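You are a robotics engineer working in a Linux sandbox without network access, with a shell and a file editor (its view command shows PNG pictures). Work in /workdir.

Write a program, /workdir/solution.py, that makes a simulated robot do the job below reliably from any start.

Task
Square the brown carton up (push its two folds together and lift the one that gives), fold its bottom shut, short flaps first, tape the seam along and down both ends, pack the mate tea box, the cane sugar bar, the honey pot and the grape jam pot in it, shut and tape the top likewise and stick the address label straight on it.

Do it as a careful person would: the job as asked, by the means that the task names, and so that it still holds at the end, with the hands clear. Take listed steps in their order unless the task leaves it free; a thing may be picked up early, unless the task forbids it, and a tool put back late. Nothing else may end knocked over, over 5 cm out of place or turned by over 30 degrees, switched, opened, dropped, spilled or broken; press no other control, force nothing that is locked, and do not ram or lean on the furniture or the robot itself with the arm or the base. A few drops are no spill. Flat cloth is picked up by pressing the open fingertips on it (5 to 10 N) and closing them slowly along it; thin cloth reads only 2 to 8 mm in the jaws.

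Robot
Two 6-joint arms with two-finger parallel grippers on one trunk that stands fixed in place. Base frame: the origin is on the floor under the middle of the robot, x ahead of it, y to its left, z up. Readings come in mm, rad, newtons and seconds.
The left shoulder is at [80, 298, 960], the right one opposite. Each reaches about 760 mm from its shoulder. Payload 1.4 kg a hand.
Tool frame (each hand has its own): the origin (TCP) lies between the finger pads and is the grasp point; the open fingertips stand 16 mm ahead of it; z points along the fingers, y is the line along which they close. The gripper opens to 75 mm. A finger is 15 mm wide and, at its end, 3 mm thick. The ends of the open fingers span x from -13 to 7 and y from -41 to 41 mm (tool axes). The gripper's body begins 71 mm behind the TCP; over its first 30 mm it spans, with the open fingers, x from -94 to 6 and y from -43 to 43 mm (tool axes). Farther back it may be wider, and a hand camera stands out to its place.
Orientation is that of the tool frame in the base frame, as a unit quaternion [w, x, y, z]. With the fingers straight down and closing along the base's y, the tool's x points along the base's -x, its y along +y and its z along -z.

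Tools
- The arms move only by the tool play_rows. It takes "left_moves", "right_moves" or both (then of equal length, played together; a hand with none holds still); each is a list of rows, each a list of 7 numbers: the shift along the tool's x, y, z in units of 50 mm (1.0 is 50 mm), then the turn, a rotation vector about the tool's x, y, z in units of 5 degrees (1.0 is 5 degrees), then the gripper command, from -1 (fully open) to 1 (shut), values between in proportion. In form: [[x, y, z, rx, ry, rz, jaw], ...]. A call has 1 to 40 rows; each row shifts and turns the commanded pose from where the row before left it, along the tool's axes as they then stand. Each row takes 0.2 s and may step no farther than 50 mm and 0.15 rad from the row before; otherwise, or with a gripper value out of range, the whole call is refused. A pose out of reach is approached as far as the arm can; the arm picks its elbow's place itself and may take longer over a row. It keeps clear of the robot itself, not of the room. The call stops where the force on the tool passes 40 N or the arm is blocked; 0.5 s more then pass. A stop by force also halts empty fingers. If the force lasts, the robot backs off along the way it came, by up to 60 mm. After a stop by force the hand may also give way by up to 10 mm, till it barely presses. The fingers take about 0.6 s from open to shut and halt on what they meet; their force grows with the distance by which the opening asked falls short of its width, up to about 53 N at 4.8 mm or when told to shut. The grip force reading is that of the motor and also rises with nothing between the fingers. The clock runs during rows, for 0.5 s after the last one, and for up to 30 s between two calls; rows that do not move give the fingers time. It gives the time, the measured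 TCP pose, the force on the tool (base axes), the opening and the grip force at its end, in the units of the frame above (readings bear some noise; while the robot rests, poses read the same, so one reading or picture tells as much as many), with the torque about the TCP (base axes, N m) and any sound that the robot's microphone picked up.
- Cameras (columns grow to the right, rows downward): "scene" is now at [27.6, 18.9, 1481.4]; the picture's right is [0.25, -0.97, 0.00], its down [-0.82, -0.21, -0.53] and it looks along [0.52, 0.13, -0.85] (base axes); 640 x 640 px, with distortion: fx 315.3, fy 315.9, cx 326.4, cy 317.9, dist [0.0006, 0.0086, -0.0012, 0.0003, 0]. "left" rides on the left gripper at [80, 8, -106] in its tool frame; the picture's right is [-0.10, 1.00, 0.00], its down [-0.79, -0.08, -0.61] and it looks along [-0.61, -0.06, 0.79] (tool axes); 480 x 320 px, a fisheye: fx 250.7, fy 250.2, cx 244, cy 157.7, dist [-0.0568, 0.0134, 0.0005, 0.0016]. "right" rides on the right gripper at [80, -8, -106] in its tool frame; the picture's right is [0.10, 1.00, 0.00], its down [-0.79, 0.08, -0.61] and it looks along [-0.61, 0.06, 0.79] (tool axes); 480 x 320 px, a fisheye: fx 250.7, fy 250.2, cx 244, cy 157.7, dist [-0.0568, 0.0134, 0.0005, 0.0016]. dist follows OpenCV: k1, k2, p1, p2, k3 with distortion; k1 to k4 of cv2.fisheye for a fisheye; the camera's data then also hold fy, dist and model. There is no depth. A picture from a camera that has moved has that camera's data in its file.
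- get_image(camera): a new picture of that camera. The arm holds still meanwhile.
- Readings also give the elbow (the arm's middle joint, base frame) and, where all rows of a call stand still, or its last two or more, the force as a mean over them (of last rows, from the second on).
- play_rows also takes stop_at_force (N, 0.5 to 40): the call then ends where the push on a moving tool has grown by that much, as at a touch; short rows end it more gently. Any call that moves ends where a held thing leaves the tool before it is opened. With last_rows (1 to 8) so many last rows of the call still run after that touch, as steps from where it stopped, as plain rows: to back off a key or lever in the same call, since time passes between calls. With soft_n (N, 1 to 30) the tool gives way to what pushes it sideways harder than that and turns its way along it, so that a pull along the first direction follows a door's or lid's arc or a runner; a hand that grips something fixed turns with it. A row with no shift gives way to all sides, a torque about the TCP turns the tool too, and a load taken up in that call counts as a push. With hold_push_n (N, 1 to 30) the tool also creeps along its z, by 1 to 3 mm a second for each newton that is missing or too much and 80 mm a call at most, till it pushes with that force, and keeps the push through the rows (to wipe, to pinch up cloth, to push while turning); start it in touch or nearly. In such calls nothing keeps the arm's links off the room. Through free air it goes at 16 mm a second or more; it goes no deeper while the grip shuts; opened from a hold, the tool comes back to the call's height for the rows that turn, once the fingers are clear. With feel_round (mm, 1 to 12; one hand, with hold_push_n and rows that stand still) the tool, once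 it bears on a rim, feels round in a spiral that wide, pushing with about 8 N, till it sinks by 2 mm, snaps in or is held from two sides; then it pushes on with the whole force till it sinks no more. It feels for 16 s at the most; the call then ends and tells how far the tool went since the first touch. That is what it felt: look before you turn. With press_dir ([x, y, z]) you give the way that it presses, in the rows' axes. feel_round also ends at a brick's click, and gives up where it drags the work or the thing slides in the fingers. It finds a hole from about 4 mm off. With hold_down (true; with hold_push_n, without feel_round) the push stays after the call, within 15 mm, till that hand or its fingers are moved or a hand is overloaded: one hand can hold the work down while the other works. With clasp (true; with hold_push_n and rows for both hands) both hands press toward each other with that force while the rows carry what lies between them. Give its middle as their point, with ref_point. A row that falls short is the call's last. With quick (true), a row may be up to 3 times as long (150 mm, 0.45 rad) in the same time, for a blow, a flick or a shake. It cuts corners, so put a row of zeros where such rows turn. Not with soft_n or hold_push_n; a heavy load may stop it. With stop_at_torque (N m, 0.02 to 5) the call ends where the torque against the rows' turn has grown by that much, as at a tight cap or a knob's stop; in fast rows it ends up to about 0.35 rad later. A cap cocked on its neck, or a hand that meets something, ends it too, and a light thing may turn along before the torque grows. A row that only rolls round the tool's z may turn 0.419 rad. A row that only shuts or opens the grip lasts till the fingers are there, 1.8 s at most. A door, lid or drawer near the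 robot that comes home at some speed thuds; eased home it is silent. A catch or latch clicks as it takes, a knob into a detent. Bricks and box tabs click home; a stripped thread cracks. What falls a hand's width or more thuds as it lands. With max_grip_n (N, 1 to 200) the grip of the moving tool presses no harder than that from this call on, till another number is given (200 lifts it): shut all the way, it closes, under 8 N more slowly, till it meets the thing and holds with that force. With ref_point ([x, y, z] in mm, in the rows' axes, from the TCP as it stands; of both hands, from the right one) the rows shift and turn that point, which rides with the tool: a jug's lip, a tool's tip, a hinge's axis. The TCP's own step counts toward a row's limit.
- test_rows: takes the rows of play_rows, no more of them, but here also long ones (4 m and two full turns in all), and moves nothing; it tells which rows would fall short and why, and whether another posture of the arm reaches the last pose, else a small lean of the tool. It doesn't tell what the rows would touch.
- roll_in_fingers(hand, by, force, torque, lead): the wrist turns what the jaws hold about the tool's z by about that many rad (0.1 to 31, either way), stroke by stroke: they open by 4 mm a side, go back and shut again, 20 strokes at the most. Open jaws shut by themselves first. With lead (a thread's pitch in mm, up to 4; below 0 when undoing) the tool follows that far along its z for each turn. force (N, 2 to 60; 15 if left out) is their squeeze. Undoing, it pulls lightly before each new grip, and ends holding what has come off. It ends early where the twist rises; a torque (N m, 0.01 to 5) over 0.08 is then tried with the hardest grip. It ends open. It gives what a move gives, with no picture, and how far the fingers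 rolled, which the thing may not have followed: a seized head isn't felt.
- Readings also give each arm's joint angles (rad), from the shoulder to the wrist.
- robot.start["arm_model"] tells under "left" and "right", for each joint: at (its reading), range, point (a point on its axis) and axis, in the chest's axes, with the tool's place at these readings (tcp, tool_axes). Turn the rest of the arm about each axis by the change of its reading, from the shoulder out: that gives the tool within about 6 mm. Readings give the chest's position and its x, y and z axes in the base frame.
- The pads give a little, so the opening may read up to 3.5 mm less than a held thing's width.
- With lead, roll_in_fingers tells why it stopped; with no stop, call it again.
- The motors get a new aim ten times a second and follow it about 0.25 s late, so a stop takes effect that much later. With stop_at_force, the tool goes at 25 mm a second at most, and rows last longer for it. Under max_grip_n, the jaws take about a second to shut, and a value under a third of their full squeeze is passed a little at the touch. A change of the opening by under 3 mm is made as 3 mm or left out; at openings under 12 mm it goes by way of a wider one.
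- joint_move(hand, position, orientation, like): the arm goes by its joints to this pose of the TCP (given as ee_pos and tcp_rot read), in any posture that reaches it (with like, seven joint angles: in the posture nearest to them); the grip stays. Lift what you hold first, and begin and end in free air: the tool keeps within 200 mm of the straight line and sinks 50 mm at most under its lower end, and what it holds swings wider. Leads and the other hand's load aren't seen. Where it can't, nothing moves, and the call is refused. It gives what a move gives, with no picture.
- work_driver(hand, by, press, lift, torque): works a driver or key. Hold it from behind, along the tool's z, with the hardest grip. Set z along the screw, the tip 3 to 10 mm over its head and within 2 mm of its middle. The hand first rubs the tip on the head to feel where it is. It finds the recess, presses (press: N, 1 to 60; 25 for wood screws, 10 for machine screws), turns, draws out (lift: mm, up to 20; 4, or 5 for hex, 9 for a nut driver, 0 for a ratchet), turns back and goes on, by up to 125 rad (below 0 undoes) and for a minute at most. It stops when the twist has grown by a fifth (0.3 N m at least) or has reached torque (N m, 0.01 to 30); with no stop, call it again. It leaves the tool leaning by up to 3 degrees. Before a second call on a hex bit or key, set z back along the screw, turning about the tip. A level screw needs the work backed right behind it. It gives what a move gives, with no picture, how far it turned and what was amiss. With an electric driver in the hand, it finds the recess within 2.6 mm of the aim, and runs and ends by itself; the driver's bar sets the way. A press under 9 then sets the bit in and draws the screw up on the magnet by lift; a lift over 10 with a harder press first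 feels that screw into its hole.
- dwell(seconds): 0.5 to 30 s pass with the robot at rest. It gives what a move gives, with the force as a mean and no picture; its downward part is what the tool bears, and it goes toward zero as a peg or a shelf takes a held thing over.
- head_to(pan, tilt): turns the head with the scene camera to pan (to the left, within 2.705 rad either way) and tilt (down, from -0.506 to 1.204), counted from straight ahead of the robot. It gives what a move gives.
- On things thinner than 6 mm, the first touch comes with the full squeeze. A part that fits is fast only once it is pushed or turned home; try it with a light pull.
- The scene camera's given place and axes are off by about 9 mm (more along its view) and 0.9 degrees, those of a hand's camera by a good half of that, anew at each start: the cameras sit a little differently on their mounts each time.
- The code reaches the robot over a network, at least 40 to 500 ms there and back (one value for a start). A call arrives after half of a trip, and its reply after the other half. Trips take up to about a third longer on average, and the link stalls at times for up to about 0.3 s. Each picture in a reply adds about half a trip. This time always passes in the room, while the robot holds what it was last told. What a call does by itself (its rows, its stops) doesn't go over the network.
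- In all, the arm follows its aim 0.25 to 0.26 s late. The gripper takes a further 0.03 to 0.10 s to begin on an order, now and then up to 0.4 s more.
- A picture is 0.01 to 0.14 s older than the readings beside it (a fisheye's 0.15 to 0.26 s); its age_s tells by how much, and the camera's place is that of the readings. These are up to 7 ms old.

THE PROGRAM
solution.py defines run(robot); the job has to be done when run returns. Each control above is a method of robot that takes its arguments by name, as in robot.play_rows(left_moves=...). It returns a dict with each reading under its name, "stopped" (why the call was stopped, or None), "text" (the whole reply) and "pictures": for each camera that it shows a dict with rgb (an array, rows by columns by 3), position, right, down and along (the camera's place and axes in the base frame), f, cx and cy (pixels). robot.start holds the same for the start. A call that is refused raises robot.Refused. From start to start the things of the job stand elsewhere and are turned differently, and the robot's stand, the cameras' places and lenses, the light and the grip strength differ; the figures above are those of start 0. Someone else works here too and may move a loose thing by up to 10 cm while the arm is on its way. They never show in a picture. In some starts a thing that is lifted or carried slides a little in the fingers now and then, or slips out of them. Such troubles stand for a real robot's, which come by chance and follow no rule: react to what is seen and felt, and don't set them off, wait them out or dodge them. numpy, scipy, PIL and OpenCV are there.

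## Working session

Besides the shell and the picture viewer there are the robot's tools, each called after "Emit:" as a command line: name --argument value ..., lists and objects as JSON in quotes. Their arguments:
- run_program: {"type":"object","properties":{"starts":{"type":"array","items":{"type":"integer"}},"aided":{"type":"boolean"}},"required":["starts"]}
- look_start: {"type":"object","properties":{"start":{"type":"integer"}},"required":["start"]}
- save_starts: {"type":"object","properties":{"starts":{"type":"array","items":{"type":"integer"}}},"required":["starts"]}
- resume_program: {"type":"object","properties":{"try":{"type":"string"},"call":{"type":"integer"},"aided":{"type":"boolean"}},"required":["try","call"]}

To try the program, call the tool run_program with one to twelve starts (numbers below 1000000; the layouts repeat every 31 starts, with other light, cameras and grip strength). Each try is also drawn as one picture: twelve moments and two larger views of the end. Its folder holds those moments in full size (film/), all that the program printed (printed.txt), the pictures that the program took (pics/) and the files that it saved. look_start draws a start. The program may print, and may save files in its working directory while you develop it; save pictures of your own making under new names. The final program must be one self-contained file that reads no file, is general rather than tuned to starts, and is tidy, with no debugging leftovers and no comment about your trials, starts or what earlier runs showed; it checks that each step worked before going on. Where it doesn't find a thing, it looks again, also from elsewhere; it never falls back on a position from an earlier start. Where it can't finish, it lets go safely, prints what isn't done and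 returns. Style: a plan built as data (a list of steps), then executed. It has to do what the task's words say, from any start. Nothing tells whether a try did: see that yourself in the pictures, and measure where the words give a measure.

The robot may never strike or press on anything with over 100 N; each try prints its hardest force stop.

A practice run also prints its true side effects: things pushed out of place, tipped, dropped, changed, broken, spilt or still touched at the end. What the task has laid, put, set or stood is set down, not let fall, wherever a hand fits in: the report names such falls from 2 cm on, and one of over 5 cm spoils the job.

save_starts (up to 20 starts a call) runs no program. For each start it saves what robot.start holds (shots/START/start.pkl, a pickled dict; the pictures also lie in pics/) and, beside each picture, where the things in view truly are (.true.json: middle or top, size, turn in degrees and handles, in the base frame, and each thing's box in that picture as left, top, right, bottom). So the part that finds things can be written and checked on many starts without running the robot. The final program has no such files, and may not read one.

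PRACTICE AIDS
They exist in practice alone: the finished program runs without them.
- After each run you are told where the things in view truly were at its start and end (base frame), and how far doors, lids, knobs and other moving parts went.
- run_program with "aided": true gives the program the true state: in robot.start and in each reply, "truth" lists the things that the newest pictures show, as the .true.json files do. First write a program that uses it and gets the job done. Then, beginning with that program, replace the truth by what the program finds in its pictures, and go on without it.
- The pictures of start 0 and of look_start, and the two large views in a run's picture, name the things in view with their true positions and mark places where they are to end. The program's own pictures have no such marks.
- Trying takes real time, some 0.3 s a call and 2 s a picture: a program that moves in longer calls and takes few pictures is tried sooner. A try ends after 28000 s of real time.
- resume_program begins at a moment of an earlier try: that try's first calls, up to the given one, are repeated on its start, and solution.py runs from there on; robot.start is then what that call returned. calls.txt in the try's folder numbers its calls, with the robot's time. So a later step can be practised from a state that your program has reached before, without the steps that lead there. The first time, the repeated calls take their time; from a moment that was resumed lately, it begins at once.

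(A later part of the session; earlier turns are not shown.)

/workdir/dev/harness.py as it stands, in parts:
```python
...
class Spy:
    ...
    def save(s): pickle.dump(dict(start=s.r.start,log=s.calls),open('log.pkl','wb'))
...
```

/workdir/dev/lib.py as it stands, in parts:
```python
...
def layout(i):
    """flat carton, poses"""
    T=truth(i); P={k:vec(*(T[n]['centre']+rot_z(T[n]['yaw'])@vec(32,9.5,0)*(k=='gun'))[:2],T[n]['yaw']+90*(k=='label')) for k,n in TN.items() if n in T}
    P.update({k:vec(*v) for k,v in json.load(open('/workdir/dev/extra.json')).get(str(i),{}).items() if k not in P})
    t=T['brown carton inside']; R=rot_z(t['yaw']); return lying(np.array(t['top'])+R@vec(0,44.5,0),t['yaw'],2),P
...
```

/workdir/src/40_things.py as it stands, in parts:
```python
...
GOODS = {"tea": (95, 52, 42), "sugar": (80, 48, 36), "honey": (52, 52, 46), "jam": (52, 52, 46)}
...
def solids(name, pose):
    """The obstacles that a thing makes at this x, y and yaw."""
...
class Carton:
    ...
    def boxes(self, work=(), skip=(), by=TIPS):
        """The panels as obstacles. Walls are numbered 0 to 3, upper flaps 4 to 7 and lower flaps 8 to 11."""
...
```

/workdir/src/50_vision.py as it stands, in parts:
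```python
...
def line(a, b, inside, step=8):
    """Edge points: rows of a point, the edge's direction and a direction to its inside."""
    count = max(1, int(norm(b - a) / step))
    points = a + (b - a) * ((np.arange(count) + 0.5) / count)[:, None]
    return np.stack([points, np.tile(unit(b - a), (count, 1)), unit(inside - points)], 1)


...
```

```bash
cd /workdir; cat src/62_gun_plans.py src/64_goods_plans.py src/55_eyes.py; cat dev/lib.py dev/_m.py dev/sq.py
```

```text
# ---------------------------------------------------------------- ways of handling the tape gun
# The gun's frame has its origin in the roller, x away from the handle and y toward the roll.

ROLLER, HUB = 12.0, vec(-104, 65, 0)
GUN_BALLS = np.array([(*(HUB + heading(angle) * 30 + Z * side), 24) for angle in range(0, 360, 60) for side in (-6, 6)]
                     + [(x, 34.5, 0, 16) for x in range(-274, -169, 25)] + [(-45, 28, z, 10) for z in (-14, 14)])
END = LENGTH / 2 + CARD / 2
TOP = HEIGHT / 2 + CARD
TAIL = 48.0


class GunGrip:
    """How the right hand holds the gun: the hand's axes in the gun's frame, and the gun's parts in the hand's."""

    weight = 4.6

    def __init__(self, along, tilt, roll):
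        self.tip, self.axes = vec(along, 34.5, -16), pointing(0, tilt, 0, roll)
        self.at, self.centre = self.in_hand(vec(0, 0, 0)), self.in_hand(vec(-120, 55, 0))
        self.balls = np.column_stack([self.in_hand(GUN_BALLS[:, :3]), GUN_BALLS[:, 3]])

    def in_hand(self, points):
        return (points - self.tip) @ self.axes + TIP


GUN_GRIPS = CARRYING_GRIP, TAPING_GRIP = GunGrip(-194, 15, 0), GunGrip(-181, 10, 180)


def level_gun(pose, high=0):
    """The roller's place and the gun's axes as it lies at a pose on the table, or hangs above it."""
    return vec(*pose[:2], TABLE + 29 + high) - rot_z(pose[2]) @ HUB, rot_z(pose[2])


def gun_path(grip, pose, obstacles):
    """The right hand's path down to the lying gun."""
    stops = [level_gun(pose, high) for high in (65, 30, 0)]
    return Path("right", [(point, axes @ grip.axes, obstacles, 0) for point, axes in stops], 50, grip.at, roomy=10)


def regrip_pose(home, obstacles):
    """A pose near the gun's own at which the hand can take it both ways round."""
    def crowding(pose):
        point, axes = level_gun(pose)
        room = min((thing.distance(point + GUN_BALLS[:, :3] @ axes.T) - GUN_BALLS[:, 3]).min() for thing in obstacles)
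        reach = min(inverse("right", point, axes @ grip.axes, grip.at)[1] for grip in GUN_GRIPS)
        return strain(reach, room, 40) + norm(pose - home) / 150 + abs(pose[1] + 450) / 200

    poses = sorted(np.column_stack(grid(range(480, 621, 20), range(-520, -299, 20), range(20, 71, 10))), key=crowding)
    return cheapest(((effort([gun_path(grip, pose, obstacles) for grip in GUN_GRIPS]) + crowding(pose), pose)
                     for pose in poses), 1.5, 30)


def gun_axes(carton, pitch):
    """The gun upright over the seam, its roller lower than its handle by `pitch`."""
    return rot_z(bearing(carton.axes[:, 0])) @ rot_y(pitch) @ rot_x(90)


STROKE = ((END + 55, TOP + 45, 80), (END + 45, TOP - TAIL, 86), (END + ROLLER, TOP - TAIL, 86), (END + ROLLER, TOP, 86),
          (END - 10, TOP + ROLLER, 80), (40, TOP + ROLLER, 80), (-40, TOP + ROLLER, 50), (-END + 10, TOP + ROLLER, 38),
          (-END - 2 * ROLLER, TOP, 35), (-END - ROLLER, TOP - TAIL, 35), (-END - ROLLER, TOP - TAIL, 65),
          (-END - 40, TOP + 40, 55))


def taping_paths(carton, obstacles):
    """The gun's stroke, the left hand's hold across the seam at its start, and its hold beside it at its end."""
    shut, grip = carton.folded(dict.fromkeys(range(4), 90)), TAPING_GRIP
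    near, more = obstacles + shut.boxes(work=range(4, 8)), vec(-8, -4, 0, 4, 8)
    stroke = Path("right", [(shut.place(x, 0, z), gun_axes(shut, pitch + more) @ grip.axes, near, abs(more) / 10)
                            for x, z, pitch in STROKE], 22, grip.at, grip.balls, stride=50, roomy=10)
    stroke.pitches = [pitch + more[pick] for (_, _, pitch), pick in zip(STROKE, stroke.picks)]
    tilt, roll = grid((10, 20, 30, 40), (0, 180))
    axes, clear = pointing(bearing(shut.axes[:, 0]), tilt, 0, roll), [stroke.balls(step) for step in range(6)]
    gap = FLAP / 2 * (np.sin(carton.upper[3] * DEG) - np.sin(carton.upper[2] * DEG))
    across = Path("left", [(shut.place(-78, gap * part, TOP + high), axes, near + clear, abs(tilt - 30) / 30)
                           for high, part in ((90, 1), (45, 1), (20, 0.3), (2, 0))], FULL_OPENING, rigid=True, roomy=30)
    tilt, lean, roll, place = grid(range(0, 46, 15), range(-45, 1, 15), range(-135, 181, 45), range(-30, 71, 25))
    axes, clear = pointing(bearing(shut.axes[:, 0]), tilt, lean, roll), [stroke.balls(step) for step in range(7, 11)]
    beside = Path("left", [(shut.place(place, 50, TOP + high), axes, near + clear, abs(lean) / 100 + tilt / 150)
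                           for high in (45, 2)], 0, rigid=True, roomy=35)
    return effort([stroke, across, beside]), stroke, across, beside


def taping_place(carton, things):
    """The place near this one where the shut carton is taped most easily."""
    places = [carton.but(centre=vec(x, y, carton.centre[2]), axes=rot_z(bearing(vec(x, y, 0) - arm_base("left")) + turn))
              for x, y, turn in zip(*grid(range(450, 531, 20), range(-70, 31, 25), (6, 11)))]
    places.sort(key=lambda place: tight(place.room(things), 60) + norm(place.centre - carton.centre) / 150)
    return cheapest(((taping_paths(place, FLOOR + things)[0] + tight(place.room(things)), place) for place in places), 4, 14)
# ---------------------------------------------------------------- ways of handling the goods

PLACES_IN_CARTON = {"tea": (54, 31), "sugar": (58, -32), "honey": (-70, -19), "jam": (-70, 40)}
GRIP_DEPTH = 18


class Held:
    """One of the goods in a hand whose fingertips are at this point, with these axes."""

    weight = 1.0

    def __init__(self, name, pose, point, axes):
        length, width, height = GOODS[name]
        middles = vec(*pose[:2], TABLE + height / 2) + heading(pose[2]) * np.linspace(-1, 1, 3)[:, None] * (length - width) / 2
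        self.balls = np.column_stack([(middles - point) @ axes + TIP, np.full(3, width * 0.62)])
        self.centre = self.balls[1, :3]


def moving_path(name, pose, point, yaw, taking, leaving, high):
    """A hand's path down to one of the goods, and down from `high` to set it at this point and yaw.

    `taking` and `leaving` are the obstacles at the two places."""
    length, width, height = GOODS[name]
    turns, swings, places = (range(0, 360, 30), (-16, -8, 0), [0]) if name in POTS else ((0, 180), [0], (0, 20))
    turn, half, swing, place, tilt, lean = grid(turns, (0, 180), swings, places, (-20, 0, 15, 25, 30, 35, 40), (-10, -5, 0, 5, 10))
    first, last = rot_z(pose[2] + turn + half), rot_z(yaw) @ rot_x(lean) @ rot_z(half + swing)
    grip, dislike = X * place[:, None] + Z * (height - GRIP_DEPTH), abs(tilt) / 100 + abs(lean) / 30 + place / 100
    starts, ends = vec(*pose[:2], TABLE) + np.einsum("kij,kj->ki", first, grip), point + np.einsum("kij,kj->ki", last, grip)
    first, last = first @ pointing(0, tilt), last @ pointing(0, tilt)
    stations = [(starts - first[:, :, 2] * back + Z * z, first, taking, dislike) for back, z in ((70, 15), (35, 8), (0, 0), (0, 70))]
    stations += [(ends + Z * z, last, leaving, dislike) for z in np.linspace(high, 5, 6)]
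    path = min((Path(hand, stations, width + 12, stride=360, roomy=12, rigid=True) for hand in HANDS), key=lambda path: effort([path]))
    return effort([path]), path, Held(name, pose, starts[path.picks[0]], first[path.picks[0]])


def packing_path(name, pose, carton, things, packed):
    """The path that takes one of the goods to its place in the carton."""
    point = carton.place(*PLACES_IN_CARTON[name], CARD - HEIGHT / 2)
    return moving_path(name, pose, point, bearing(carton.axes[:, 0]), FLOOR + things + carton.boxes(),
                       FLOOR + things + packed + carton.boxes(work=range(12), by=FINGERS), HEIGHT + FLAP + 20)
# ---------------------------------------------------------------- looking

HEAD = {"pan": 0.0, "tilt": 1.05}
SURVEY_POSTURES = {
    "left": ((17, 24, 118, 16, -58, -52), (-21, 47, 64, 65, -61, -36), (-46, 45, 58, 68, 25, -91),
             (-15, 38, 67, 73, 1, 6), (-57, 51, 64, 68, 34, 101), (0, -29, 156, 15, -17, 106)),
    "right": ((-22, 24, 109, 51, 55, 92), (31, -16, 149, -14, 28, 105), (53, 19, 98, 62, -31, 51),
              (18, 29, 86, 48, -4, -35), (34, 41, 70, 78, -12, -100), (75, 32, 104, 30, -64, -98))}
CAMERA_SPREAD = {"scene": vec(7, 6, 9, 0.55, 0.55, 0.55), **dict.fromkeys(HANDS, vec(4.5, 3.5, 6, 0.3, 0.3, 0.3))}
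JOINT_SPREAD, VIEW_SPREAD = vec(0.45, 0.35, 0.5, 2.7, 1.8, 2.5), vec(1.2, 1.2, 1.2, 0.2, 0.2, 0.2)
LANDMARKS = ("flat", "honey", "jam", "label", "tea", "sugar")


class Eyes:
    """Takes pictures and knows how far off the cameras sit on their mounts."""

    def __init__(self, arms):
        self.arms, self.errors, self.mounts = arms, {camera: np.zeros(6) for camera in CAMERA_SPREAD}, {}
        for hand in HANDS:
            view, (point, axes) = View(arms.reply["pictures"][hand]), forward(hand, arms.read(hand))
            self.mounts[hand] = axes.T @ (view.position - point), axes.T @ view.axes

    def corrected(self, view):
        if view.camera == "scene":
            return view.moved(self.errors["scene"])
        point, axes = forward(view.camera, view.joints + misreading(view.camera, view.joints))
        other, (place, attitude), error = copy.copy(view), self.mounts[view.camera], self.errors[view.camera]
        other.position, other.axes = point + axes @ (place + error[:3]), axes @ from_rotvec(error[3:] * DEG) @ attitude
        return other

    def raw(self, camera):
        view = View(self.arms.call("get_image", camera=camera)["pictures"][camera])
        view.camera = camera
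        if camera in HANDS:
            axes = view.axes @ self.mounts[camera][1].T
            view.joints = inverse(camera, view.position + SHIFT[camera] - axes @ self.mounts[camera][0], axes, at=0)[0]
        view.tones = tones_of(self.corrected(view), [self.arms.balls(hand) for hand in HANDS])
        view.shades = np.where(np.isnan(view.tones), np.nan, view.rgb / 100).astype(np.float32)
        return view

    def look(self, camera="scene"):
        return self.corrected(self.raw(camera))

    def calibrate(self, views, poses):
        """Finds the joints' offsets and the cameras' errors with which all views agree on where the things are."""
        def model(numbers):
            sixes, places = numbers[:-3 * len(poses)].reshape(-1, 6), numbers[-3 * len(poses):].reshape(-1, 3)
            self.errors = dict(zip(CAMERA_SPREAD, sixes))
            for hand, offset in zip(HANDS, sixes[3:]):
                set_offset(hand, offset * DEG)
            seen = [self.corrected(view).moved(change) for view, change in zip(views, [np.zeros(6), *sixes[5:]])]
            return [(seen[k], image, placed(edges, places[n])) for k, n, image, edges in sights]

        spread = np.concatenate([*CAMERA_SPREAD.values(), *[JOINT_SPREAD] * 2, *[VIEW_SPREAD] * (len(views) - 1)])
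        numbers = start = np.r_[spread * 0, np.ravel(list(poses.values()))]
        for rough, reaches in ((True, (32, 22, 14, 9, 6, 4)), (False, (3, 2))):
            sights = [(k, n, LOOKS[name].image(view) if rough else view.shades, LOOKS[name].outline(view, pose))
                      for k, view in enumerate(views) for n, (name, pose) in enumerate(poses.items())
                      if name == "flat" or not np.isnan(sample(view.tones, view.project(vec(*pose[:2], TABLE)))).any()]
            numbers, trust = refine(model, start, np.r_[spread, (40, 40, 5) * len(poses)], reaches, first=numbers)
        model(numbers)
        self.debug = numbers, trust, model
        return trust.mean()

    def carton(self, expected):
        carton, shown = fit_carton(self.look(), expected)
        if shown < 0.6:
            raise Trouble("the carton is not to be seen as it should stand")
        return carton


import glob,pickle,numpy as np
np.set_printoptions(precision=1,suppress=True,linewidth=170)
exec(''.join(open(f).read() for f in sorted(glob.glob('/workdir/src/*.py'))))
def LOG(n): return pickle.load(open(glob.glob('/workdir/runs/%03d_*'%n)[0]+'/log.pkl','rb'))
def Q(r,h): return np.delete(r[h+'_joint angles'],2)
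import json,time
def truth(i):
    T={}
    for c in ['scene','left','right']:
        for t in json.load(open(f'/workdir/shots/{i}/pics/000_{c}.true.json'))['things']: T.setdefault(t['name'],t)
    return T
TN={'tea':'mate tea box','sugar':'cane sugar bar','honey':'honey pot','jam':'grape jam pot','label':'address label','gun':'red tape gun'}
def layout(i):
    """flat carton, poses"""
    T=truth(i); P={k:vec(*(T[n]['centre']+rot_z(T[n]['yaw'])@vec(32,9.5,0)*(k=='gun'))[:2],T[n]['yaw']+90*(k=='label')) for k,n in TN.items() if n in T}
    P.update({k:vec(*v) for k,v in json.load(open('/workdir/dev/extra.json')).get(str(i),{}).items() if k not in P})
    t=T['brown carton inside']; R=rot_z(t['yaw']); return lying(np.array(t['top'])+R@vec(0,44.5,0),t['yaw'],2),P
def around(P,*skip): return [s for k,p in P.items() if k not in skip for s in solids(k,p)]
def POSE(r,h):
    w,x,y,z=r[h+'_tcp_rot']; return np.array(r[h+'_ee_pos'],float),Rotation.from_quat([x,y,z,w]).as_matrix()
def Q(r,h): return inverse(h,*POSE(r,h),at=0)[0]
def RUN(n,s=None): return pickle.load(open(glob.glob('/workdir/runs/%03d_start%s'%(n,'*' if s is None else s))[0]+'/log.pkl','rb'))['log']
def dump(n,s,first,last,hands=HANDS):
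    for e in RUN(n,s):
        if first<=e['n']<=last and e['name']!='get_image':
            r=e['reply']; o='#%d t%.0f'%(e['n'],r['time_s'])
            for h in hands:
                p,R=POSE(r,h); ap,aR=e['aim'][h]
                o+=' | %s tip%s aim%s F%s z%s w%.0f'%(h[0],(p+R@TIP).round().astype(int),(ap+aR@TIP-p-R@TIP).round().astype(int),np.round(r[h+'_ft_force']).astype(int),(R[:,2]*10).round().astype(int),r[h+'_gripper_width'])
            print(o,r.get('heard',''))
import base64
def thaw(v):
    if isinstance(v,list): return [thaw(x) for x in v]
        d={k:thaw(x) for k,x in v.items() if k!='__c'}
        if '__c' not in v: return d
        o=object.__new__(globals()[v['__c']]); o.__dict__.update(d); return o
    return v
def SNAP(e):
    d=thaw(pickle.loads(base64.b64decode(e['snap']))); off=d['_cal'][0]
    for h in HANDS: set_offset(h,off[h])
    return d
def dump(n,s,first,last,hands=HANDS):
    for e in RUN(n,s):
        if first<=e['n']<=last and e['name']!='get_image':
            d=SNAP(e); a=object.__new__(Arms); a.reply=e['reply']; a.aim=e['aim']; a.load=d['_load']; r=a.reply; o='#%d t%.0f'%(e['n'],r['time_s'])
            for h in hands:
                o+=' | %s%s lag%s F%s M%s w%.0f'%(h[0],a.tip(h).round().astype(int),(place_of(h,a.aimed(h))-a.tip(h)).round().astype(int),a.push(h).round().astype(int),np.round(r[h+'_ft_force']).astype(int),r[h+'_gripper_width'])
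            print(o.replace('  ',' ').replace('  ',' ').replace('[ ','['),r.get('heard',''),(r.get('stopped') or '')[:40])
def arms_of(e):
    d=SNAP(e); a=object.__new__(Arms); a.reply=e['reply']; a.aim=e['aim']; a.load=d['_load']; ey=object.__new__(Eyes); ey.arms=a; _,ey.errors,ey.mounts=d['_cal']; return a,ey,d
def view_of(e,cam=None):
    a,ey,d=arms_of(e); cam=cam or list(e['pictures'])[0]; a.call=lambda *x,**k:{'pictures':e['pictures']}; return ey.look(cam),a,d
def main(a):
    do('survey')
    rnd=np.random.default_rng(1); data=[]
    for hand in HANDS:
        o=OTHER[hand]
        for k in range(260):
            for _ in range(1000):
                p=vec(rnd.uniform(60,380),SIDE[hand]*rnd.uniform(-330,330),rnd.uniform(750,1150))
                R=pointing(rnd.uniform(-180,180),rnd.uniform(0,80),0,rnd.uniform(-180,180))
                g,m=inverse(hand,p,R)
                if m>4 and clearance(hand,g,75,[])<40: break
            s=a.aimed(hand); path=np.linspace(s,g,41)[1:]
            keep=dict(a.aim); rows=a.rows(hand,list(zip(*forward(hand,path)))); a.aim=keep
            try: r=SPY.r.test_rows(**{hand+'_moves':rows})
            except Exception as e: log('ref',str(e)[:100]); continue
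            data.append(dict(hand=hand,path=path,other=a.joints(o),text=r['text']))
            if k<4: log(r['text'][:500])
    pickle.dump(data,open('body.pkl','wb'))
from lib import *
import sys
from multiprocessing import Pool
def f(i):
    flat,P=layout(i); th=around(P); t=time.time()
    c,paths,states=squaring_paths(flat,th); o='%2d yaw %4.0f at %s sq %.1f (%.1f %.1f)'%(i,bearing(flat.axes[:,0]),flat.centre[:2].round().astype(int),c,paths['left'].strain,paths['right'].strain)
    tube=lying(flat.wall(3)[0],bearing(flat.axes[:,0]),50)
    p=standing_plan(tube,th); o+=' stand %.1f %s'%(p[0],p[1].hand[0])
    if p[0]>3.5:
        d=dragging_plan(tube,th); p=standing_plan(d[2][-1],th); o+=' drag %.1f %s stand %.1f'%(d[0],d[1].hand[0],p[0])
    up=p[2][-1]; o+=' ->%s %.0f'%(up.centre[:2].round().astype(int),bearing(up.axes[:,0]))
    return o+' t%.0f'%(time.time()-t)
with Pool(2) as p:
    for o in p.imap(f,[int(a) for a in sys.argv[1:]] or range(31)): print(o,flush=True)
```

```bash
cd /workdir; cat src/50_vision.py; cat dev/harness.py dev/mk.sh dev/o.sh dev/res.py
```

```text
# ---------------------------------------------------------------- finding things in pictures
# A tone is log(red / green), log(blue / green) and log(green), counted from the table's own colour.

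TONES = {"table": ((0, 0, -0.25), (0.1, 0.12, 0.8)), "card": ((0.33, -0.12, -0.45), (0.13, 0.15, 0.7)),
         "white": ((0.15, 0.19, 0.3), (0.1, 0.1, 0.4)), "sugar": ((0.2, 0.04, 0.25), (0.08, 0.1, 0.25)),
         "jam": ((0.72, 0.9, -1.0), (0.3, 0.35, 0.6)), "honey": ((0.24, -0.6, 0.17), (0.13, 0.25, 0.3)),
         "tea": ((-0.3, -0.38, -0.3), (0.19, 0.24, 0.6)), "red": ((1.25, 0.15, -1.0), (0.5, 0.3, 0.7)),
         "dark": ((0.15, 0.22, -1.9), (0.25, 0.3, 0.8))}


def sample(image, pixels):
    """The picture's values at these pixels, not a number outside it."""
    flat = np.ascontiguousarray(pixels, np.float32).reshape(-1, 1, 2)
    parts = [cv2.remap(image, part, None, cv2.INTER_LINEAR, borderValue=[np.nan] * 4)
             for part in np.array_split(flat, len(flat) // 30000 + 1)]
    return np.concatenate(parts).reshape(pixels.shape[:-1] + image.shape[2:])


def tones_of(view, balls):
    """The picture's tones, not a number where these spheres hide the room."""
    light = np.log(cv2.GaussianBlur(view.rgb.astype(np.float32), (0, 0), 0.6) + 4)
    tones = np.dstack([light[..., 0] - light[..., 1], light[..., 2] - light[..., 1], light[..., 1]])
    top = sample(tones, view.project(np.column_stack(grid(range(380, 740, 12), range(-520, 520, 12), [TABLE]))))
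    green = top[(top[:, 0] < -0.04) & (top[:, 1] < -0.04) & (top[:, 2] > 4.3)]
    tones -= np.median(green, axis=0) if len(green) > 30 else vec(-0.17, -0.18, 5.14)
    hidden = np.zeros(tones.shape[:2], np.uint8)
    for part in balls:
        for ray, pixel, radius in zip(part.centres - view.position, view.project(part.centres), part.radii):
            if ray @ view.axes[:, 2] > radius + 15:
                cv2.circle(hidden, pixel.astype(int).tolist(), int(view.focal[0] * (radius + 4) / norm(ray)) + 3, 1, -1)
    tones[hidden > 0] = np.nan
    return tones


def likeness(tones, name):
    """From 0 to 1, how much each pixel has this colour."""
    middle, spread = TONES[name]
    return 1 / (1 + (((tones - np.float32(middle)) / np.float32(spread)) ** 2).sum(-1) ** 3)


def line(a, b, inside, step=8):
    """Edge points: rows of a point, the edge's direction and a direction to its inside."""
    count = max(1, int(norm(b - a) / step))
    points = a + (b - a) * ((np.arange(count) + 0.5) / count)[:, None]
    return np.stack([points, np.tile(unit(b - a), (count, 1)), unit(inside - points)], 1)


def rim(corners, step=8):
    return np.vstack([line(a, b, np.mean(corners, 0), step) for a, b in zip(corners, np.roll(corners, -1, 0))])


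def disc(middle, radius):
    return rim(middle + heading(np.arange(0, 360, 15)) * radius)


def oblong(middle, length, width):
    return rim(middle + np.array([(1, 1, 0), (-1, 1, 0), (-1, -1, 0), (1, -1, 0)]) * vec(length, width, 0) / 2)


def block(middle, size, eye):
    """The edges that bound a cuboid as it is seen from the eye."""
    half, edges = vec(*size) / 2, []
    for k, a, b in zip(*grid(range(3), (-1, 1), (-1, 1))):
        along, u, v = np.roll(np.eye(3), -int(k), 0)
        point = middle + (a * u + b * v) * half
        if a * u @ (eye - point) * (b * v @ (eye - point)) < 0:
            edges.append(line(point - along * half, point + along * half, middle))
    return np.vstack(edges)


def placed(edges, pose):
    """Edges moved to a pose on the table: x, y and yaw."""
    moved = edges @ rot_z(pose[2]).T
    moved[:, 0, :2] += pose[:2]
    return moved


def across(view, edges):
    """Where edge points lie in the picture, and the picture's direction out of the edge."""
    at, ahead, inside = view.project(np.stack([edges[:, 0] + shift for shift in (0, edges[:, 1], edges[:, 2])]))
    out = unit((ahead - at)[:, ::-1] * vec(1, -1) + 1e-9)
    return at, out * np.where((out * (inside - at)).sum(-1) > 0, -1, 1)[:, None]


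def steps_found(image, at, out, reach):
    """Across each edge point, how far off the picture's value falls most, and by how much."""
    offsets = np.arange(-reach - 1.5, reach + 1.6, 0.5)
    profile = sample(image, at[:, None] + out[:, None] * offsets[:, None])
    fall = profile[:, :-4] - profile[:, 4:]
    fall = np.nan_to_num(norm(fall) if fall.ndim == 3 else fall)
    best = (fall * np.exp(-0.5 * (offsets[2:-2] / reach) ** 2))[:, 1:-1].argmax(1) + 1
    before, peak, after = (fall[np.arange(len(at)), best + k] for k in (-1, 0, 1))
    nudge = np.clip(0.25 * (after - before) / np.maximum(2 * peak - before - after, 1e-3), -0.25, 0.25)
    return offsets[2:-2][best] + nudge, peak


def refine(model, start, spread, reaches, usable=None, first=None):
    """Fits numbers so that a model's edges lie on those in the pictures; also gives the trust in each point.

    model(numbers) lists (view, image, edges); usable(numbers) may give a weight for each edge point."""
    numbers, spread = np.array(start if first is None else first, float), np.asarray(spread, float)
    for reach in reaches:
        found = []
        for view, image, edges in model(numbers):
            at, out = across(view, edges)
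            offset, strength = steps_found(image, at, out, reach)
            found.append((at + out * offset[:, None], out, np.clip(strength * 4 - 0.6, 0, 1)))
        target, out, weight = map(np.concatenate, zip(*found))
        weight = weight * (usable(numbers) if usable else 1)

        def miss(trial):
            return ((np.vstack([view.project(edges[:, 0]) for view, _, edges in model(trial)]) - target) * out).sum(-1)

        now, change = miss(numbers), np.zeros(len(numbers))
        slope = np.column_stack([(miss(numbers + step) - now) * 50 for step in np.diag(spread / 50)])
        for _ in range(6):
            trust = weight / (1 + ((now + slope @ change) / (0.6 + reach / 4)) ** 2) ** 2
            change = -np.linalg.solve(slope.T * trust @ slope / 2 + np.eye(len(numbers)),
                                      slope.T * trust @ now / 2 + (numbers - start) / spread)
        numbers = numbers + change * spread
    return numbers, trust


class Look:
    """How a thing looks: its colour, that round it, its size and its edges for an eye in its own frame."""

    def __init__(self, colour, ground, size, edges, turns=(0, 180), solid=False):
        self.colour, self.ground, self.size, self.edges, self.turns, self.solid = colour, ground, size, edges, turns, solid

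    def image(self, view):
        return 1 - likeness(view.tones, self.ground) if self.solid else likeness(view.tones, self.colour)

    def outline(self, view, pose):
        return self.edges((view.position - vec(*pose[:2], 0)) @ rot_z(pose[2]))

    def spot(self, view, low, high):
        """The place within these bounds where a patch of the thing's colour and size stands out most."""
        x, y = np.meshgrid(*[np.arange(a - 60, b + 60, 4.0) for a, b in zip(low, high)])
        tones = sample(view.tones, view.project(np.dstack([x, y, np.full(x.shape, TABLE + self.size[2])])))
        colour, ground = (np.nan_to_num(likeness(tones, name)) for name in (self.colour, self.ground))
        inner, outer = (int(self.size[1] / 4),) * 2, (int(self.size[0] / 4) + 12,) * 2
        score = (cv2.blur(colour, inner) + 0.3 * cv2.blur(ground - colour, outer))[15:-15, 15:-15]
        best = np.unravel_index(score.argmax(), score.shape)
        return vec(x[15:, 15:][best], y[15:, 15:][best])

    def find(self, view, low, high):
        """The thing's pose within these bounds, and how much of its outline shows there (0 to 1)."""
        image, middle, options = self.image(view), self.spot(view, low, high), []
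        shifts = np.column_stack(grid(*[np.linspace(-1, 1, 15) * (12 + self.size[1] / 6)] * 2, [0]))
        centre = vec(*middle, TABLE + self.size[2])
        moves = view.project(centre + shifts) - view.project(centre)
        for yaw in np.arange(*self.turns, 900 / self.size[0]):
            at, out = across(view, placed(self.outline(view, (*middle, yaw)), (*middle, yaw)))
            fall = sum(sample(image, at - out * d + moves[:, None]) - sample(image, at + out * d + moves[:, None])
                       for d in (1.5, 3.5))
            scores = np.nan_to_num(fall).mean(1)
            options.append((scores.max(), vec(*middle + shifts[scores.argmax(), :2], yaw)))
        pose = max(options, key=lambda option: option[0])[1]
        edges = self.outline(view, pose)
        pose, trust = refine(lambda pose: [(view, image, placed(edges, pose))], pose, (10, 10, 10), (5, 3, 2))
        return pose, trust.mean()

    def confirm(self, view, pose):
        """The thing's pose in a close view, if it is still about where it was, and how much of its outline shows.

        The hand's shadow falls on it there, so only its hue counts."""
        hue, edges = np.float32(TONES[self.colour][0][:2]), self.outline(view, pose)
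        image = np.clip(view.tones[..., :2] @ hue / (hue @ hue) * 2.5 - 0.75, 0, 1)
        image = cv2.morphologyEx(np.nan_to_num(image), cv2.MORPH_CLOSE, np.ones((9, 9))) + 0 * image
        pose, _ = refine(lambda pose: [(view, image, placed(edges, pose))], pose, (6, 6, 5), (16, 12, 8, 5, 3))
        at, out = across(view, placed(edges, pose))
        falls = sample(image, at - out * 3.5) - sample(image, at + out * 3.5)
        return pose, np.nansum(falls) / max(12, np.isfinite(falls).sum())


def box_look(colour):
    size = GOODS[colour]
    return Look(colour, "table", size, lambda eye: block(Z * (TABLE + size[2] / 2), size, eye), solid=True)


def pot_look(colour):
    return Look(colour, "table", GOODS[colour], lambda eye: disc(Z * (TABLE + 45), 25.5), turns=(0, 1))


def flat_edges(eye):
    """The flat carton's outline: that of its lower layer toward the eye, and that of its upper layer elsewhere."""
    edges = []
    for side in (1, -1):
        long, short = side * eye[1] > 126, side * eye[0] > 186
        height = 1 if short else 11 + 2 * side
        ends = [((-180, 126.5), (32, 126.5), 0), ((40, 126.5), (180, 126.5), 9)] if long else [
            ((-180, 126.5), (-40, 126.5), 4), ((-30, 126.5), (180, 126.5), 13)]
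        ends += [((side * x, a), (side * x, b), height) for x, a, b in ((183, -120, -56), (186, -46, 46), (183, 56, 120))]
        edges += [line(vec(a[0], a[1] * side, TABLE + z), vec(b[0], b[1] * side, TABLE + z), Z * TABLE) for a, b, z in ends]
    return np.vstack(edges)


LOOKS = {"flat": Look("card", "table", (370, 251, 11), flat_edges),
         "tea": box_look("tea"), "sugar": box_look("sugar"),
         "honey": pot_look("honey"), "jam": pot_look("jam"),
         "label": Look("white", "dark", (114, 76, 75), lambda eye: oblong(Z * (TABLE + 75), 114, 76), turns=(-85, 85)),
         "gun": Look("red", "table", (72, 72, 57), lambda eye: np.vstack(
             [disc(Z * (TABLE + 57), 36), block(vec(-121, -30.5, TABLE + 29), (118, 19, 36), eye)]), turns=(0, 360))}
WORK_AREA = ((290, -620), (730, 580))


def find_leaflet(view):
    """The middle of the foot of the biggest white thing behind the work, and its yaw."""
    behind = np.zeros(view.rgb.shape[:2], np.uint8)
    corners = np.column_stack(grid((600, 1150), (-550, 500), (TABLE, TABLE + 280)))
    cv2.fillConvexPoly(behind, cv2.convexHull(view.project(corners).astype(np.int32)), 1)
    _, labels, stats, _ = cv2.connectedComponentsWithStats(behind * (likeness(view.tones, "white") > 0.6))
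    pixels = np.argwhere(labels == 1 + stats[1:, cv2.CC_STAT_AREA].argmax())[:, ::-1]
    left, right = view.at_height(pixels[(pixels @ np.array([(-0.6, 0.6), (1, 1)])).argmax(0)], TABLE)
    return vec(*(left + right)[:2] / 2, bearing(left - right) - 90)


def right_way_round(view, pose):
    """The flat carton's pose, turned half round if the slots between its flaps show there."""
    slots = np.stack(np.broadcast_arrays(np.arange(-39, -26, 2), np.r_[-115:-55:8, 60:120:8][:, None], 12), -1)
    poses = [pose, vec(*pose[:2], wrap(pose[2] + 180))]
    return min(poses, key=lambda pose: np.nanmean(sample(view.tones, view.project(
        slots @ rot_z(pose[2]).T + vec(*pose[:2], TABLE)))[..., 2].min(-1)))


PANEL_CORNERS = np.array([(0, 1, 1), (0, -1, 1), (0, -1, -1), (0, 1, -1)])


def panel_corners(boxes):
    return np.array([box.centre + PANEL_CORNERS * box.half @ box.axes.T for box in boxes])


def panel_edges(boxes):
    corners, parts = panel_corners(boxes), np.linspace(0.06, 0.94, 12)[:, None, None, None]
    along = np.roll(corners, -1, 1) - corners
    points = corners + along * parts
    return np.stack(np.broadcast_arrays(points, unit(along), unit(corners.mean(1, keepdims=True) - points)), -2).reshape(-1, 3, 3)


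def in_sight(eye, points, boxes):
    """Which of the points no panel hides."""
    seen = np.ones(len(points), bool)
    for box in boxes:
        start, way = (points - box.centre) @ box.axes, unit(eye - points) @ box.axes
        far = -start[:, 0] / np.where(abs(way[:, 0]) > 1e-6, way[:, 0], 1e-6)
        seen &= (far < 5) | (np.abs(start + way * far[:, None]) > box.half + 2)[:, 1:].any(1)
    return seen


def silhouette(view, boxes):
    mask = np.zeros(view.rgb.shape[:2], np.uint8)
    for corners in view.project(panel_corners(boxes)):
        cv2.fillConvexPoly(mask, np.rint(corners * 16).astype(np.int32), 1, shift=4)
    return mask


def fit_carton(view, expected):
    """The carton's place, corner and upper flaps in the scene picture, and how much of it looks like card."""
    upright, prone = np.abs(expected.axes[2, :0:-1]) > 0.7
    firm = max(expected.lower) > 80
    cover = np.nan_to_num(likeness(view.tones, "card") - likeness(view.tones, "table") - likeness(view.tones, "white") / 2)
    shades = view.tones * np.float32((3, 2, 1.5))

    def state(numbers):
        x, y, turn, corner, *upper = numbers
        height = TABLE + CARD / 2 + np.sin(corner * DEG) * WIDTH / 2 if prone else expected.centre[2]
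        return expected.but(centre=vec(x, y, height), axes=rot_z(turn) @ expected.axes, corner=corner, upper=upper)

    def best_shift(numbers):
        carton = state(numbers)
        mask = silhouette(view, carton.boxes())
        left, top, wide, high = cv2.boundingRect(mask)
        window = np.pad(cover, 45)[top:top + high + 90, left:left + wide + 90]
        _, score, _, at = cv2.minMaxLoc(cv2.matchTemplate(window, np.float32(mask[top:top + high, left:left + wide]), cv2.TM_CCORR))
        return score, np.r_[view.at_height(view.project(carton.centre) + at - 45, carton.centre[2])[:2], numbers[2:]]

    def evidence(numbers):
        boxes = state(numbers).boxes()
        edges = panel_edges(boxes)
        edges = edges[in_sight(view.position, edges[:, 0], boxes)]
        strength = steps_found(shades, *across(view, edges), 1)[1]
        return (np.minimum(strength, 0.45) - 0.22).sum() + (cover * silhouette(view, boxes)).sum() / 25

    def scan(numbers, index, values):
        return max((np.r_[numbers[:index], value, numbers[index + 1:]] for value in values), key=evidence)

    def visible(numbers):
        boxes = state(numbers).boxes()
        return in_sight(view.position, panel_edges(boxes)[:, 0], boxes)

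    def settled(numbers, reaches):
        return refine(lambda numbers: [(view, shades, panel_edges(state(numbers).boxes()))], numbers,
                      [8, 8, 5, 0.1 if firm else 5] + [8 if upright else 0.5] * 4, reaches, visible)[0]

    numbers = vec(*expected.centre[:2], 0, expected.corner, *expected.upper)
    corners = np.r_[2, 15:121:12] - numbers[3] if prone else np.arange(-30, 31, 10)
    for turns, corners in ((range(-40, 41, 8), corners), (range(-6, 7, 2), np.arange(-6, 7, 3))):
        corners = [90] if firm else numbers[3] + corners
        numbers = max((best_shift(np.r_[numbers[:2], numbers[2] + turn, max(2, corner), numbers[4:]])
                       for turn in turns for corner in corners), key=lambda option: option[0])[1]
    numbers = settled(numbers, (5, 3))
    for index in range(4, 8) if upright else ():
        numbers = scan(numbers, index, range(-16, 101, 4))
    carton = state(settled(numbers, (4, 3, 2)))
    carton.corner = max(2, carton.corner)
    mask = silhouette(view, carton.boxes()) > 0
    return carton, 1 - np.nanmean(likeness(view.tones[mask], "table") + likeness(view.tones[mask], "white")) * 4


# ---- dev harness (not in the final program)
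import pickle, sys, time
np.set_printoptions(precision=1,suppress=True,linewidth=170)
OUT=open('out.txt','w')
def log(*a): print(*a,file=OUT,flush=True)
class Spy:
    def __init__(s,robot):
        s.r=robot; s.start=robot.start; s.T={}; s.n=0; s.calls=[]; s.arms=None; s.snap=None; s.note(robot.start)
        if 'RESUME' in globals(): s.n=RESUME['n']; s.T=RESUME['T']; s.start=dict(RESUME['reply'])
    def note(s,r):
        for t in r.get('truth',[]): s.T[t['name'].replace('brown carton ','')]=dict(t,n=s.n)
    def __getattr__(s,name):
        def f(**kw):
            r=getattr(s.r,name)(**kw); s.n+=1; s.note(r); a=s.arms
            last=r if 'left_ee_pos' in r else a.reply
            s.calls.append(dict(n=s.n,name=name,kw=kw if name!='play_rows' else list(kw),T=dict(s.T),pictures=r.get('pictures'),truth=r.get('truth'),aim=dict(a.aim),asked=dict(a.asked),
                reply={k:v for k,v in last.items() if k not in('text','pictures','truth')},snap=s.snap and s.snap()))
            if r.get('stopped'): log('#%d STOP'%s.n,r['stopped'][:200])
            for k in r:
                if 'out of reach' in k: log('#%d SHORT'%s.n,k[:5],r[k][:120])
            return r
        return f
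    def save(s): pickle.dump(dict(start=s.r.start,log=s.calls),open('log.pkl','wb'))
def angles(T):
    return ' '.join(''.join(w[0] for w in k.split()[:2])+':%d'%round(v['now']) for k,v in sorted(T.items(),key=lambda kv:kv[0].split()[1:2]+[kv[0]]) if 'now' in v and abs(v['now'])>=1 and k not in('back wall','left wall'))
def state(say='',*hands):
    c=SPY.T.get('brown carton'); a=SPY.arms
    log('#%d'%SPY.n,say,angles(SPY.T),c and (*map(int,c['centre']),int(c['yaw']),c['tilt']),*['%s%s F%s'%(h[0],a.tip(h).round().astype(int),a.push(h)) for h in hands])
def pic(c): return SPY.arms.call('get_image',camera=c)['pictures'][c]
def true_carton(T=None):
    """z axis: toward the bottom flaps, or up when it stands; from the newest truth of any parts"""
    T=T or SPY.T; fl={k:v for k,v in T.items() if k.endswith('flap')}; new=max(v.get('n',0) for v in fl.values())
    from scipy.optimize import least_squares
    idx={'right':0,'left':1,'back':2,'front':3}
    th=max([(T[k].get('n',0),abs(180*(k[0]=='b')-T[k]['now'])) for k in ('right wall','left wall','back wall') if k in T])[1]
    def build(p):
        ang=lambda e:[T.get('%s %s flap'%(n,e),{'now':0})['now'] for n in idx]
        return Carton(p[:3],from_rotvec(p[3:]),ang('bottom'),ang('top'),th)
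    def res(p):
        c=build(p); r=[]
        for k,v in T.items():
            w=k.split(); wt=1 if v.get('n',0)>=new else 1e-3
            if k=='brown carton': r+=list((c.wall(3)[0]-v['centre'])*wt)
            elif w[-1]=='wall': r+=list((c.wall(idx[w[0]])[0]-v['centre'])*wt)
            elif w[-1]=='flap':
                h,d,n=c.flap(idx[w[0]],v['now'],1 if w[1]=='bottom' else -1); r+=list((h-v['pivot'])*wt)+list((h+d*37.5-v['centre'])*wt)
        return np.array(r)
    s=min((least_squares(res,np.r_[450,0,830,to_rotvec(rot_z(y)@r)]) for y in (-80,10,100,190) for r in (rot_x(0),rot_x(90),rot_x(170),rot_y(90),rot_y(-90))),key=lambda s:s.cost)
    c=build(s.x)
    if c.axes[2,2]<-.7: c=Carton(c.centre,c.axes*vec(1,-1,-1),[c.lower[i] for i in (0,1,3,2)],[c.upper[i] for i in (0,1,3,2)],180-th)
    return c
def cs(c): return 'C%s yaw %.0f up %s corner %.0f U%s L%s'%(c.centre.round().astype(int),bearing(c.axes[:,0]) if abs(c.axes[2,0])<.7 else bearing(c.axes[:,1])-90,(c.axes[:,2]*57.3).round().astype(int),c.corner,np.round(c.upper).astype(int),np.round(c.lower).astype(int))
def see(say='',*hands):
    pic('scene'); a=SPY.arms; c=true_carton(); log('#%d'%SPY.n,say,cs(c),*['%s%s F%s'%(h[0],a.tip(h).round().astype(int),a.push(h)) for h in hands]); return c
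def true_obstacles(skip=()):
    o=[Box((700,0,700),(800,1400,80))]
    for n,t in SPY.T.items():
        if 'size' in t and 'centre' in t and n!='brown carton' and n not in skip: o.append(Box(t['centre'],t['size'],rot_z(t['yaw'])))
    return o
NOTES=True
def note(say,*more):
    if not NOTES: return
    if not SPY.T: return
    pic('scene'); a=SPY.arms
    log('#%d'%SPY.n,say,*[round(float(m),1) if isinstance(m,(float,np.floating)) else m for m in more],cs(like(true_carton(),JOB.carton)),*['%s%s F%s'%(h[0],a.tip(h).round().astype(int),a.push(h).round().astype(int)) for h in HANDS if np.abs(a.aimed(h)-parked(h)).max()>.1],a.reply.get('heard',''))
def like(c,e):
    if e is None: return c
    o=[c,c.half_round(0)]
    if max(c.upper+c.lower)>80 and max(e.upper+e.lower)>80 and min(max(e.upper),max(e.lower))<30: o=[k for k in o if (max(k.lower)>80)==(max(e.lower)>80)] or o
    return max(o+[k.half_round(2) for k in o],key=lambda k:(k.axes*e.axes).sum())
TN={'tea':'mate tea box','sugar':'cane sugar bar','honey':'honey pot','jam':'grape jam pot','label':'address label','gun':'red tape gun'}
def tru(T):
    return {k:vec(*(T[n]['centre']+rot_z(T[n]['yaw'])@vec(28,9.5,0)*(k=='gun'))[:2],T[n]['yaw']+90*(k=='label')) for k,n in TN.items() if n in T}
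def perr(k,p,t): d=p-t; d[2]=wrap(d[2],{'gun':360,'label':360,'honey':.01,'jam':.01}.get(k,180)); return d
def errs():
    t=tru(SPY.T); log('err',*['%s%s'%(k[:2],perr(k,p,t[k]).round().astype(int)) for k,p in JOB.poses.items() if k in t])
def cerr(c):
    if not SPY.T: return ''
    t=like(true_carton(),c); return 'ERR %s %.0f %.0f %s'%((c.centre-t.centre).round().astype(int),wrap(bearing(c.axes[:,0])-bearing(t.axes[:,0])),c.corner-t.corner,np.round(vec(*c.upper)-t.upper).astype(int))
_fit=fit_carton
def fit_carton(view,e):
    c,q=_fit(view,e); SPY.calls[-1]['expected']=freeze(e); log('#%d'%SPY.n,'LOOK %.2f'%q,cs(c),cerr(c)); return c,q
def snap():
    import base64; return base64.b64encode(pickle.dumps({k:freeze(v) for k,v in vars(JOB).items() if k not in('arms','eyes')}|{'_load':freeze(JOB.arms.load),'_cal':(dict(OFFSET),JOB.eyes.errors,JOB.eyes.mounts)})).decode()
def freeze(v):
    if isinstance(v,dict): return {k:freeze(x) for k,x in v.items()}
    if isinstance(v,(list,tuple)): return [freeze(x) for x in v]
    if type(v).__name__ in globals() and hasattr(v,'__dict__'): return {'__c':type(v).__name__,**freeze(vars(v))}
    return v
def thaw(v):
    if isinstance(v,list): return [thaw(x) for x in v]
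        d={k:thaw(x) for k,x in v.items() if k!='__c'}
        if '__c' not in v: return d
        o=object.__new__(globals()[v['__c']]); o.__dict__.update(d); return o
    return v
def do(*names):
    for n in names:
        n,*arg=n.split(); t=time.process_time(); getattr(JOB,n)(*arg); SPY.calls[-1]['snap']=snap(); log('== #%d'%SPY.n,n,*arg,'done t=%d cpu %d'%(SPY.arms.reply['time_s'],time.process_time()-t))
def dev_run(robot,main):
    global SPY,JOB
    SPY=Spy(robot); a=Arms(SPY); SPY.arms=a; JOB=Job(a,Eyes(a) if 'RESUME' not in globals() else object.__new__(Eyes)); JOB.eyes.arms=a; SPY.snap=snap
    if 'RESUME' in globals():
        a.aim={h:np.array(v) for h,v in RESUME['aim'].items()}; a.asked=RESUME['asked']
        if RESUME['snap']:
            import base64; d=thaw(pickle.loads(base64.b64decode(RESUME['snap']))); a.load=d.pop('_load'); off,JOB.eyes.errors,JOB.eyes.mounts=d.pop('_cal'); [set_offset(h,off[h]) for h in HANDS]; vars(JOB).update(d)
    try: main(a)
    except Exception:
        import traceback; log("CRASH",repr(sys.exc_info()[1]),[(f.name,f.lineno) for f in traceback.extract_tb(sys.exc_info()[2])][-4:]); print('CRASH')
    finally: SPY.save()
def run(robot): dev_run(robot,main)
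def aim_camera(hand,target,far,obstacles,dirs=None):
    place,att=JOB.eyes.mounts[hand]; hd,tl,ro=grid(range(-180,180,20),(0,10,20),(0,)) if dirs is None else dirs
    A=pointing(hd,tl,0,ro)@from_rotvec(np.cross(att[:,2],Z)/norm(np.cross(att[:,2],Z))*np.arccos(att[2,2]))
    return Path(hand,[(target-(A@att[:,2])*far,A,obstacles,tl/30)],75,at=place)
def rel(say=''):
    pic('scene'); a=SPY.arms; c=like(true_carton(),JOB.carton)
    log('#%d'%SPY.n,say,cs(c).split('corner')[0],*['%s%s F%s'%(h[0],((a.tip(h)-c.centre)@c.axes).round().astype(int),(a.push(h)@c.axes).round().astype(int)) for h in HANDS if np.abs(a.aimed(h)-parked(h)).max()>.1],a.reply.get('heard',''))
def inspect(hand,target,view,far,shoot=True):
    a=SPY.arms; place,att=JOB.eyes.mounts[hand]; ro,u,v=grid(range(0,360,20),(-15,0,15),(-15,0,15))
    z=unit(view); x=unit(np.cross(z,Z+X*.01)); B=np.column_stack([x,np.cross(z,x),z])@rot_x(u)@rot_y(v)@rot_z(ro)
    p=Path(hand,[(target-B[:,:,2]*far,B@att.T,JOB.everything()+[a.balls(OTHER[hand])],(abs(u)+abs(v))/30+(1-B[:,2,1])/2)],75,at=place); log('inspect',p.strain)
    if p.strain<20: a.travel(hand,p.q[0],JOB.everything(),75); shoot and pic(hand)
def lab(say=''):
    pic('scene'); pic('right'); t=SPY.T['address label']; a=SPY.arms; log('#%d'%SPY.n,say,t['centre'],t['yaw'],t.get('tilt'),t['n'],'l',a.tip('left').round(),a.push('left').round(),a.opening('left'),a.reply.get('heard',''))
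#!/bin/bash
# mk.sh files... : src + harness + files + stdin -> solution.py
cd /workdir; (cat src/*.py dev/harness.py "$@"; cat) > solution.py; python3 -m py_compile solution.py; date +%T
#!/bin/bash
# o.sh [nruns] [lines] [grep]
cd /workdir; for P in $(ls -dt runs/* | head -n ${1:-1} | sort); do echo "--- $P"; grep -v '^found' $P/out.txt | grep -E "${3:-.}" | sed -E 's/ L\[[^]]*\]//; s/ +/ /g; s/\[ /[/g' | cut -c1-${W:-170} | tail -n ${2:-60}; done
#!/usr/bin/env python3
"""res.py try call -> python source restoring the commanded state"""
import sys,pickle,glob,numpy as np
n,*st=sys.argv[1].split('_'); t=glob.glob(f'/workdir/runs/{int(n):03d}_'+('start'+st[0]+'*' if st else '*'))[0]; L=pickle.load(open(t+'/log.pkl','rb'))
e=[x for x in L['log'] if x['n']==int(sys.argv[2])][0]
if 'cmd' in e: e.update(aim=e['cmd'],asked={h:(1-j)*37.5 for h,j in e['jaw'].items()},reply=e['last'])
print('RESUME=',repr(dict(n=e['n'],aim={h:v.tolist() for h,v in e['aim'].items()},asked={h:float(v) for h,v in e['asked'].items()},reply=e['reply'],T=e['T'],snap=e.get('snap'))))
```

```bash
cd /workdir/dev; cat > top.py <<'EOF'
from lib import *
from PIL import Image,ImageDraw
EDGE={i:300 for i in range(31)}; EDGE.update({2:250,13:250,15:250,9:400,28:400}); EDGE.update(dict.fromkeys((6,14,17,20,24,25,27),350))
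COL={'tea':'green','sugar':'pink','honey':'orange','jam':'purple','label':'black','gun':'red','leaflet':'gray'}
def topview(P,cartons,edge,s=0.19,title=''):
    W,H=int(1300*s),int(720*s); im=Image.new('RGB',(W,H),'white'); d=ImageDraw.Draw(im)
    px=lambda p:((650-p[1])*s,(930-p[0])*s)
    def poly(b,c,fill=None):
        if isinstance(b,Can): x,y=px(b.centre); r=b.radius*s; d.ellipse([x-r,y-r,x+r,y+r],outline=c,fill=fill); return
        pts=b.centre+np.array([(a,b_,c_) for a in(-1,1) for b_ in(-1,1) for c_ in(-1,1)])*b.half@b.axes.T
        h=cv2.convexHull(np.float32([px(p) for p in pts]))[:,0]; d.polygon([tuple(p) for p in h],outline=c,fill=fill)
    d.line([px((edge,650)),px((edge,-650))],fill='blue'); d.rectangle([0,0,W-1,H-1],outline='gray')
    for c,col in zip(cartons,['brown','blue','cyan','olive']):
        for b in c.boxes(): poly(b,col)
    for k,p in P.items():
        for b in solids(k,p): poly(b,COL[k],COL[k] if k in GOODS else None)
    d.text((3,3),title,fill='black'); return im
def sheet(ims,cols):
    w,h=ims[0].size; S=Image.new('RGB',(w*cols,h*-(-len(ims)//cols)),'white')
    for k,im in enumerate(ims): S.paste(im,(w*(k%cols),h*(k//cols)))
    S.save('/workdir/v/a.png')
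if __name__=='__main__':
    ims=[]
    for i in range(31):
        flat,P=layout(i); ims.append(topview(P,[flat],EDGE[i],title=str(i)))
    sheet(ims,5)
EOF
OMP_NUM_THREADS=1 python3 top.py; cat ../src/10_geometry.py | sed -n 60,122p
```

```text
def rot_z(angle):
    return spin(2, angle)


def from_rotvec(w):
    return Rotation.from_rotvec(w).as_matrix()


def to_rotvec(m):
    return Rotation.from_matrix(m).as_rotvec()


def grid(*ranges):
    """All combinations of the values, as one flat array for each range."""
    return [a.ravel() for a in np.meshgrid(*[np.asarray(r, float) for r in ranges], indexing="ij")]


def pointing(head, tilt=0, lean=0, roll=0):
    """Fingers down, tips swung toward the heading by tilt and to its left by lean, then rolled."""
    return rot_z(head) @ rot_x(lean) @ rot_y(180 - np.asarray(tilt)) @ rot_z(roll)


def outside(excess):
    return norm(np.maximum(excess, 0)) + np.minimum(excess.max(-1), 0)


class Box:
    """An obstacle. The first `work` spheres of a hand, counted from its fingertips, may touch it."""

    def __init__(self, centre, size, axes=np.eye(3), work=0):
        self.centre, self.half = np.asarray(centre, float), np.asarray(size, float) / 2
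        self.axes, self.work = axes, work

    def distance(self, points):
        return outside(np.abs((points - self.centre) @ self.axes) - self.half)


class Can:
    """An upright cylinder as an obstacle."""

    work = 0

    def __init__(self, centre, radius, height):
        self.centre, self.half = centre, vec(radius, height / 2)

    def distance(self, points):
        off = points - self.centre
        return outside(np.stack([norm(off[..., :2]), np.abs(off[..., 2])], -1) - self.half)


class Balls:
    """An obstacle made of spheres."""

    work = 0

    def __init__(self, centres, radii):
        self.centres, self.radii = centres, radii

    def distance(self, points):
        square = (points ** 2).sum(-1)[..., None] + (self.centres ** 2).sum(-1) - 2 * points @ self.centres.T
        return (np.sqrt(np.maximum(square, 0)) - self.radii).min(-1)

Traceback (most recent call last):
  File "/workdir/dev/top.py", line 25, in <module>
    flat,P=layout(i); ims.append(topview(P,[flat],EDGE[i],title=str(i)))
                                 ~~~~~~~^^^^^^^^^^^^^^^^^^^^^^^^^^^^^^^
  File "/workdir/dev/top.py", line 16, in topview
    for b in solids(k,p): poly(b,COL[k],COL[k] if k in GOODS else None)
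                          ~~~~^^^^^^^^^^^^^^^^^^^^^^^^^^^^^^^^^^^^^^^^^
  File "/workdir/dev/top.py", line 9, in poly
    if isinstance(b,Can): x,y=px(b.centre); r=b.radius*s; d.ellipse([x-r,y-r,x+r,y+r],outline=c,fill=fill); return
                                              ^^^^^^^^
AttributeError: 'Can' object has no attribute 'radius'
```

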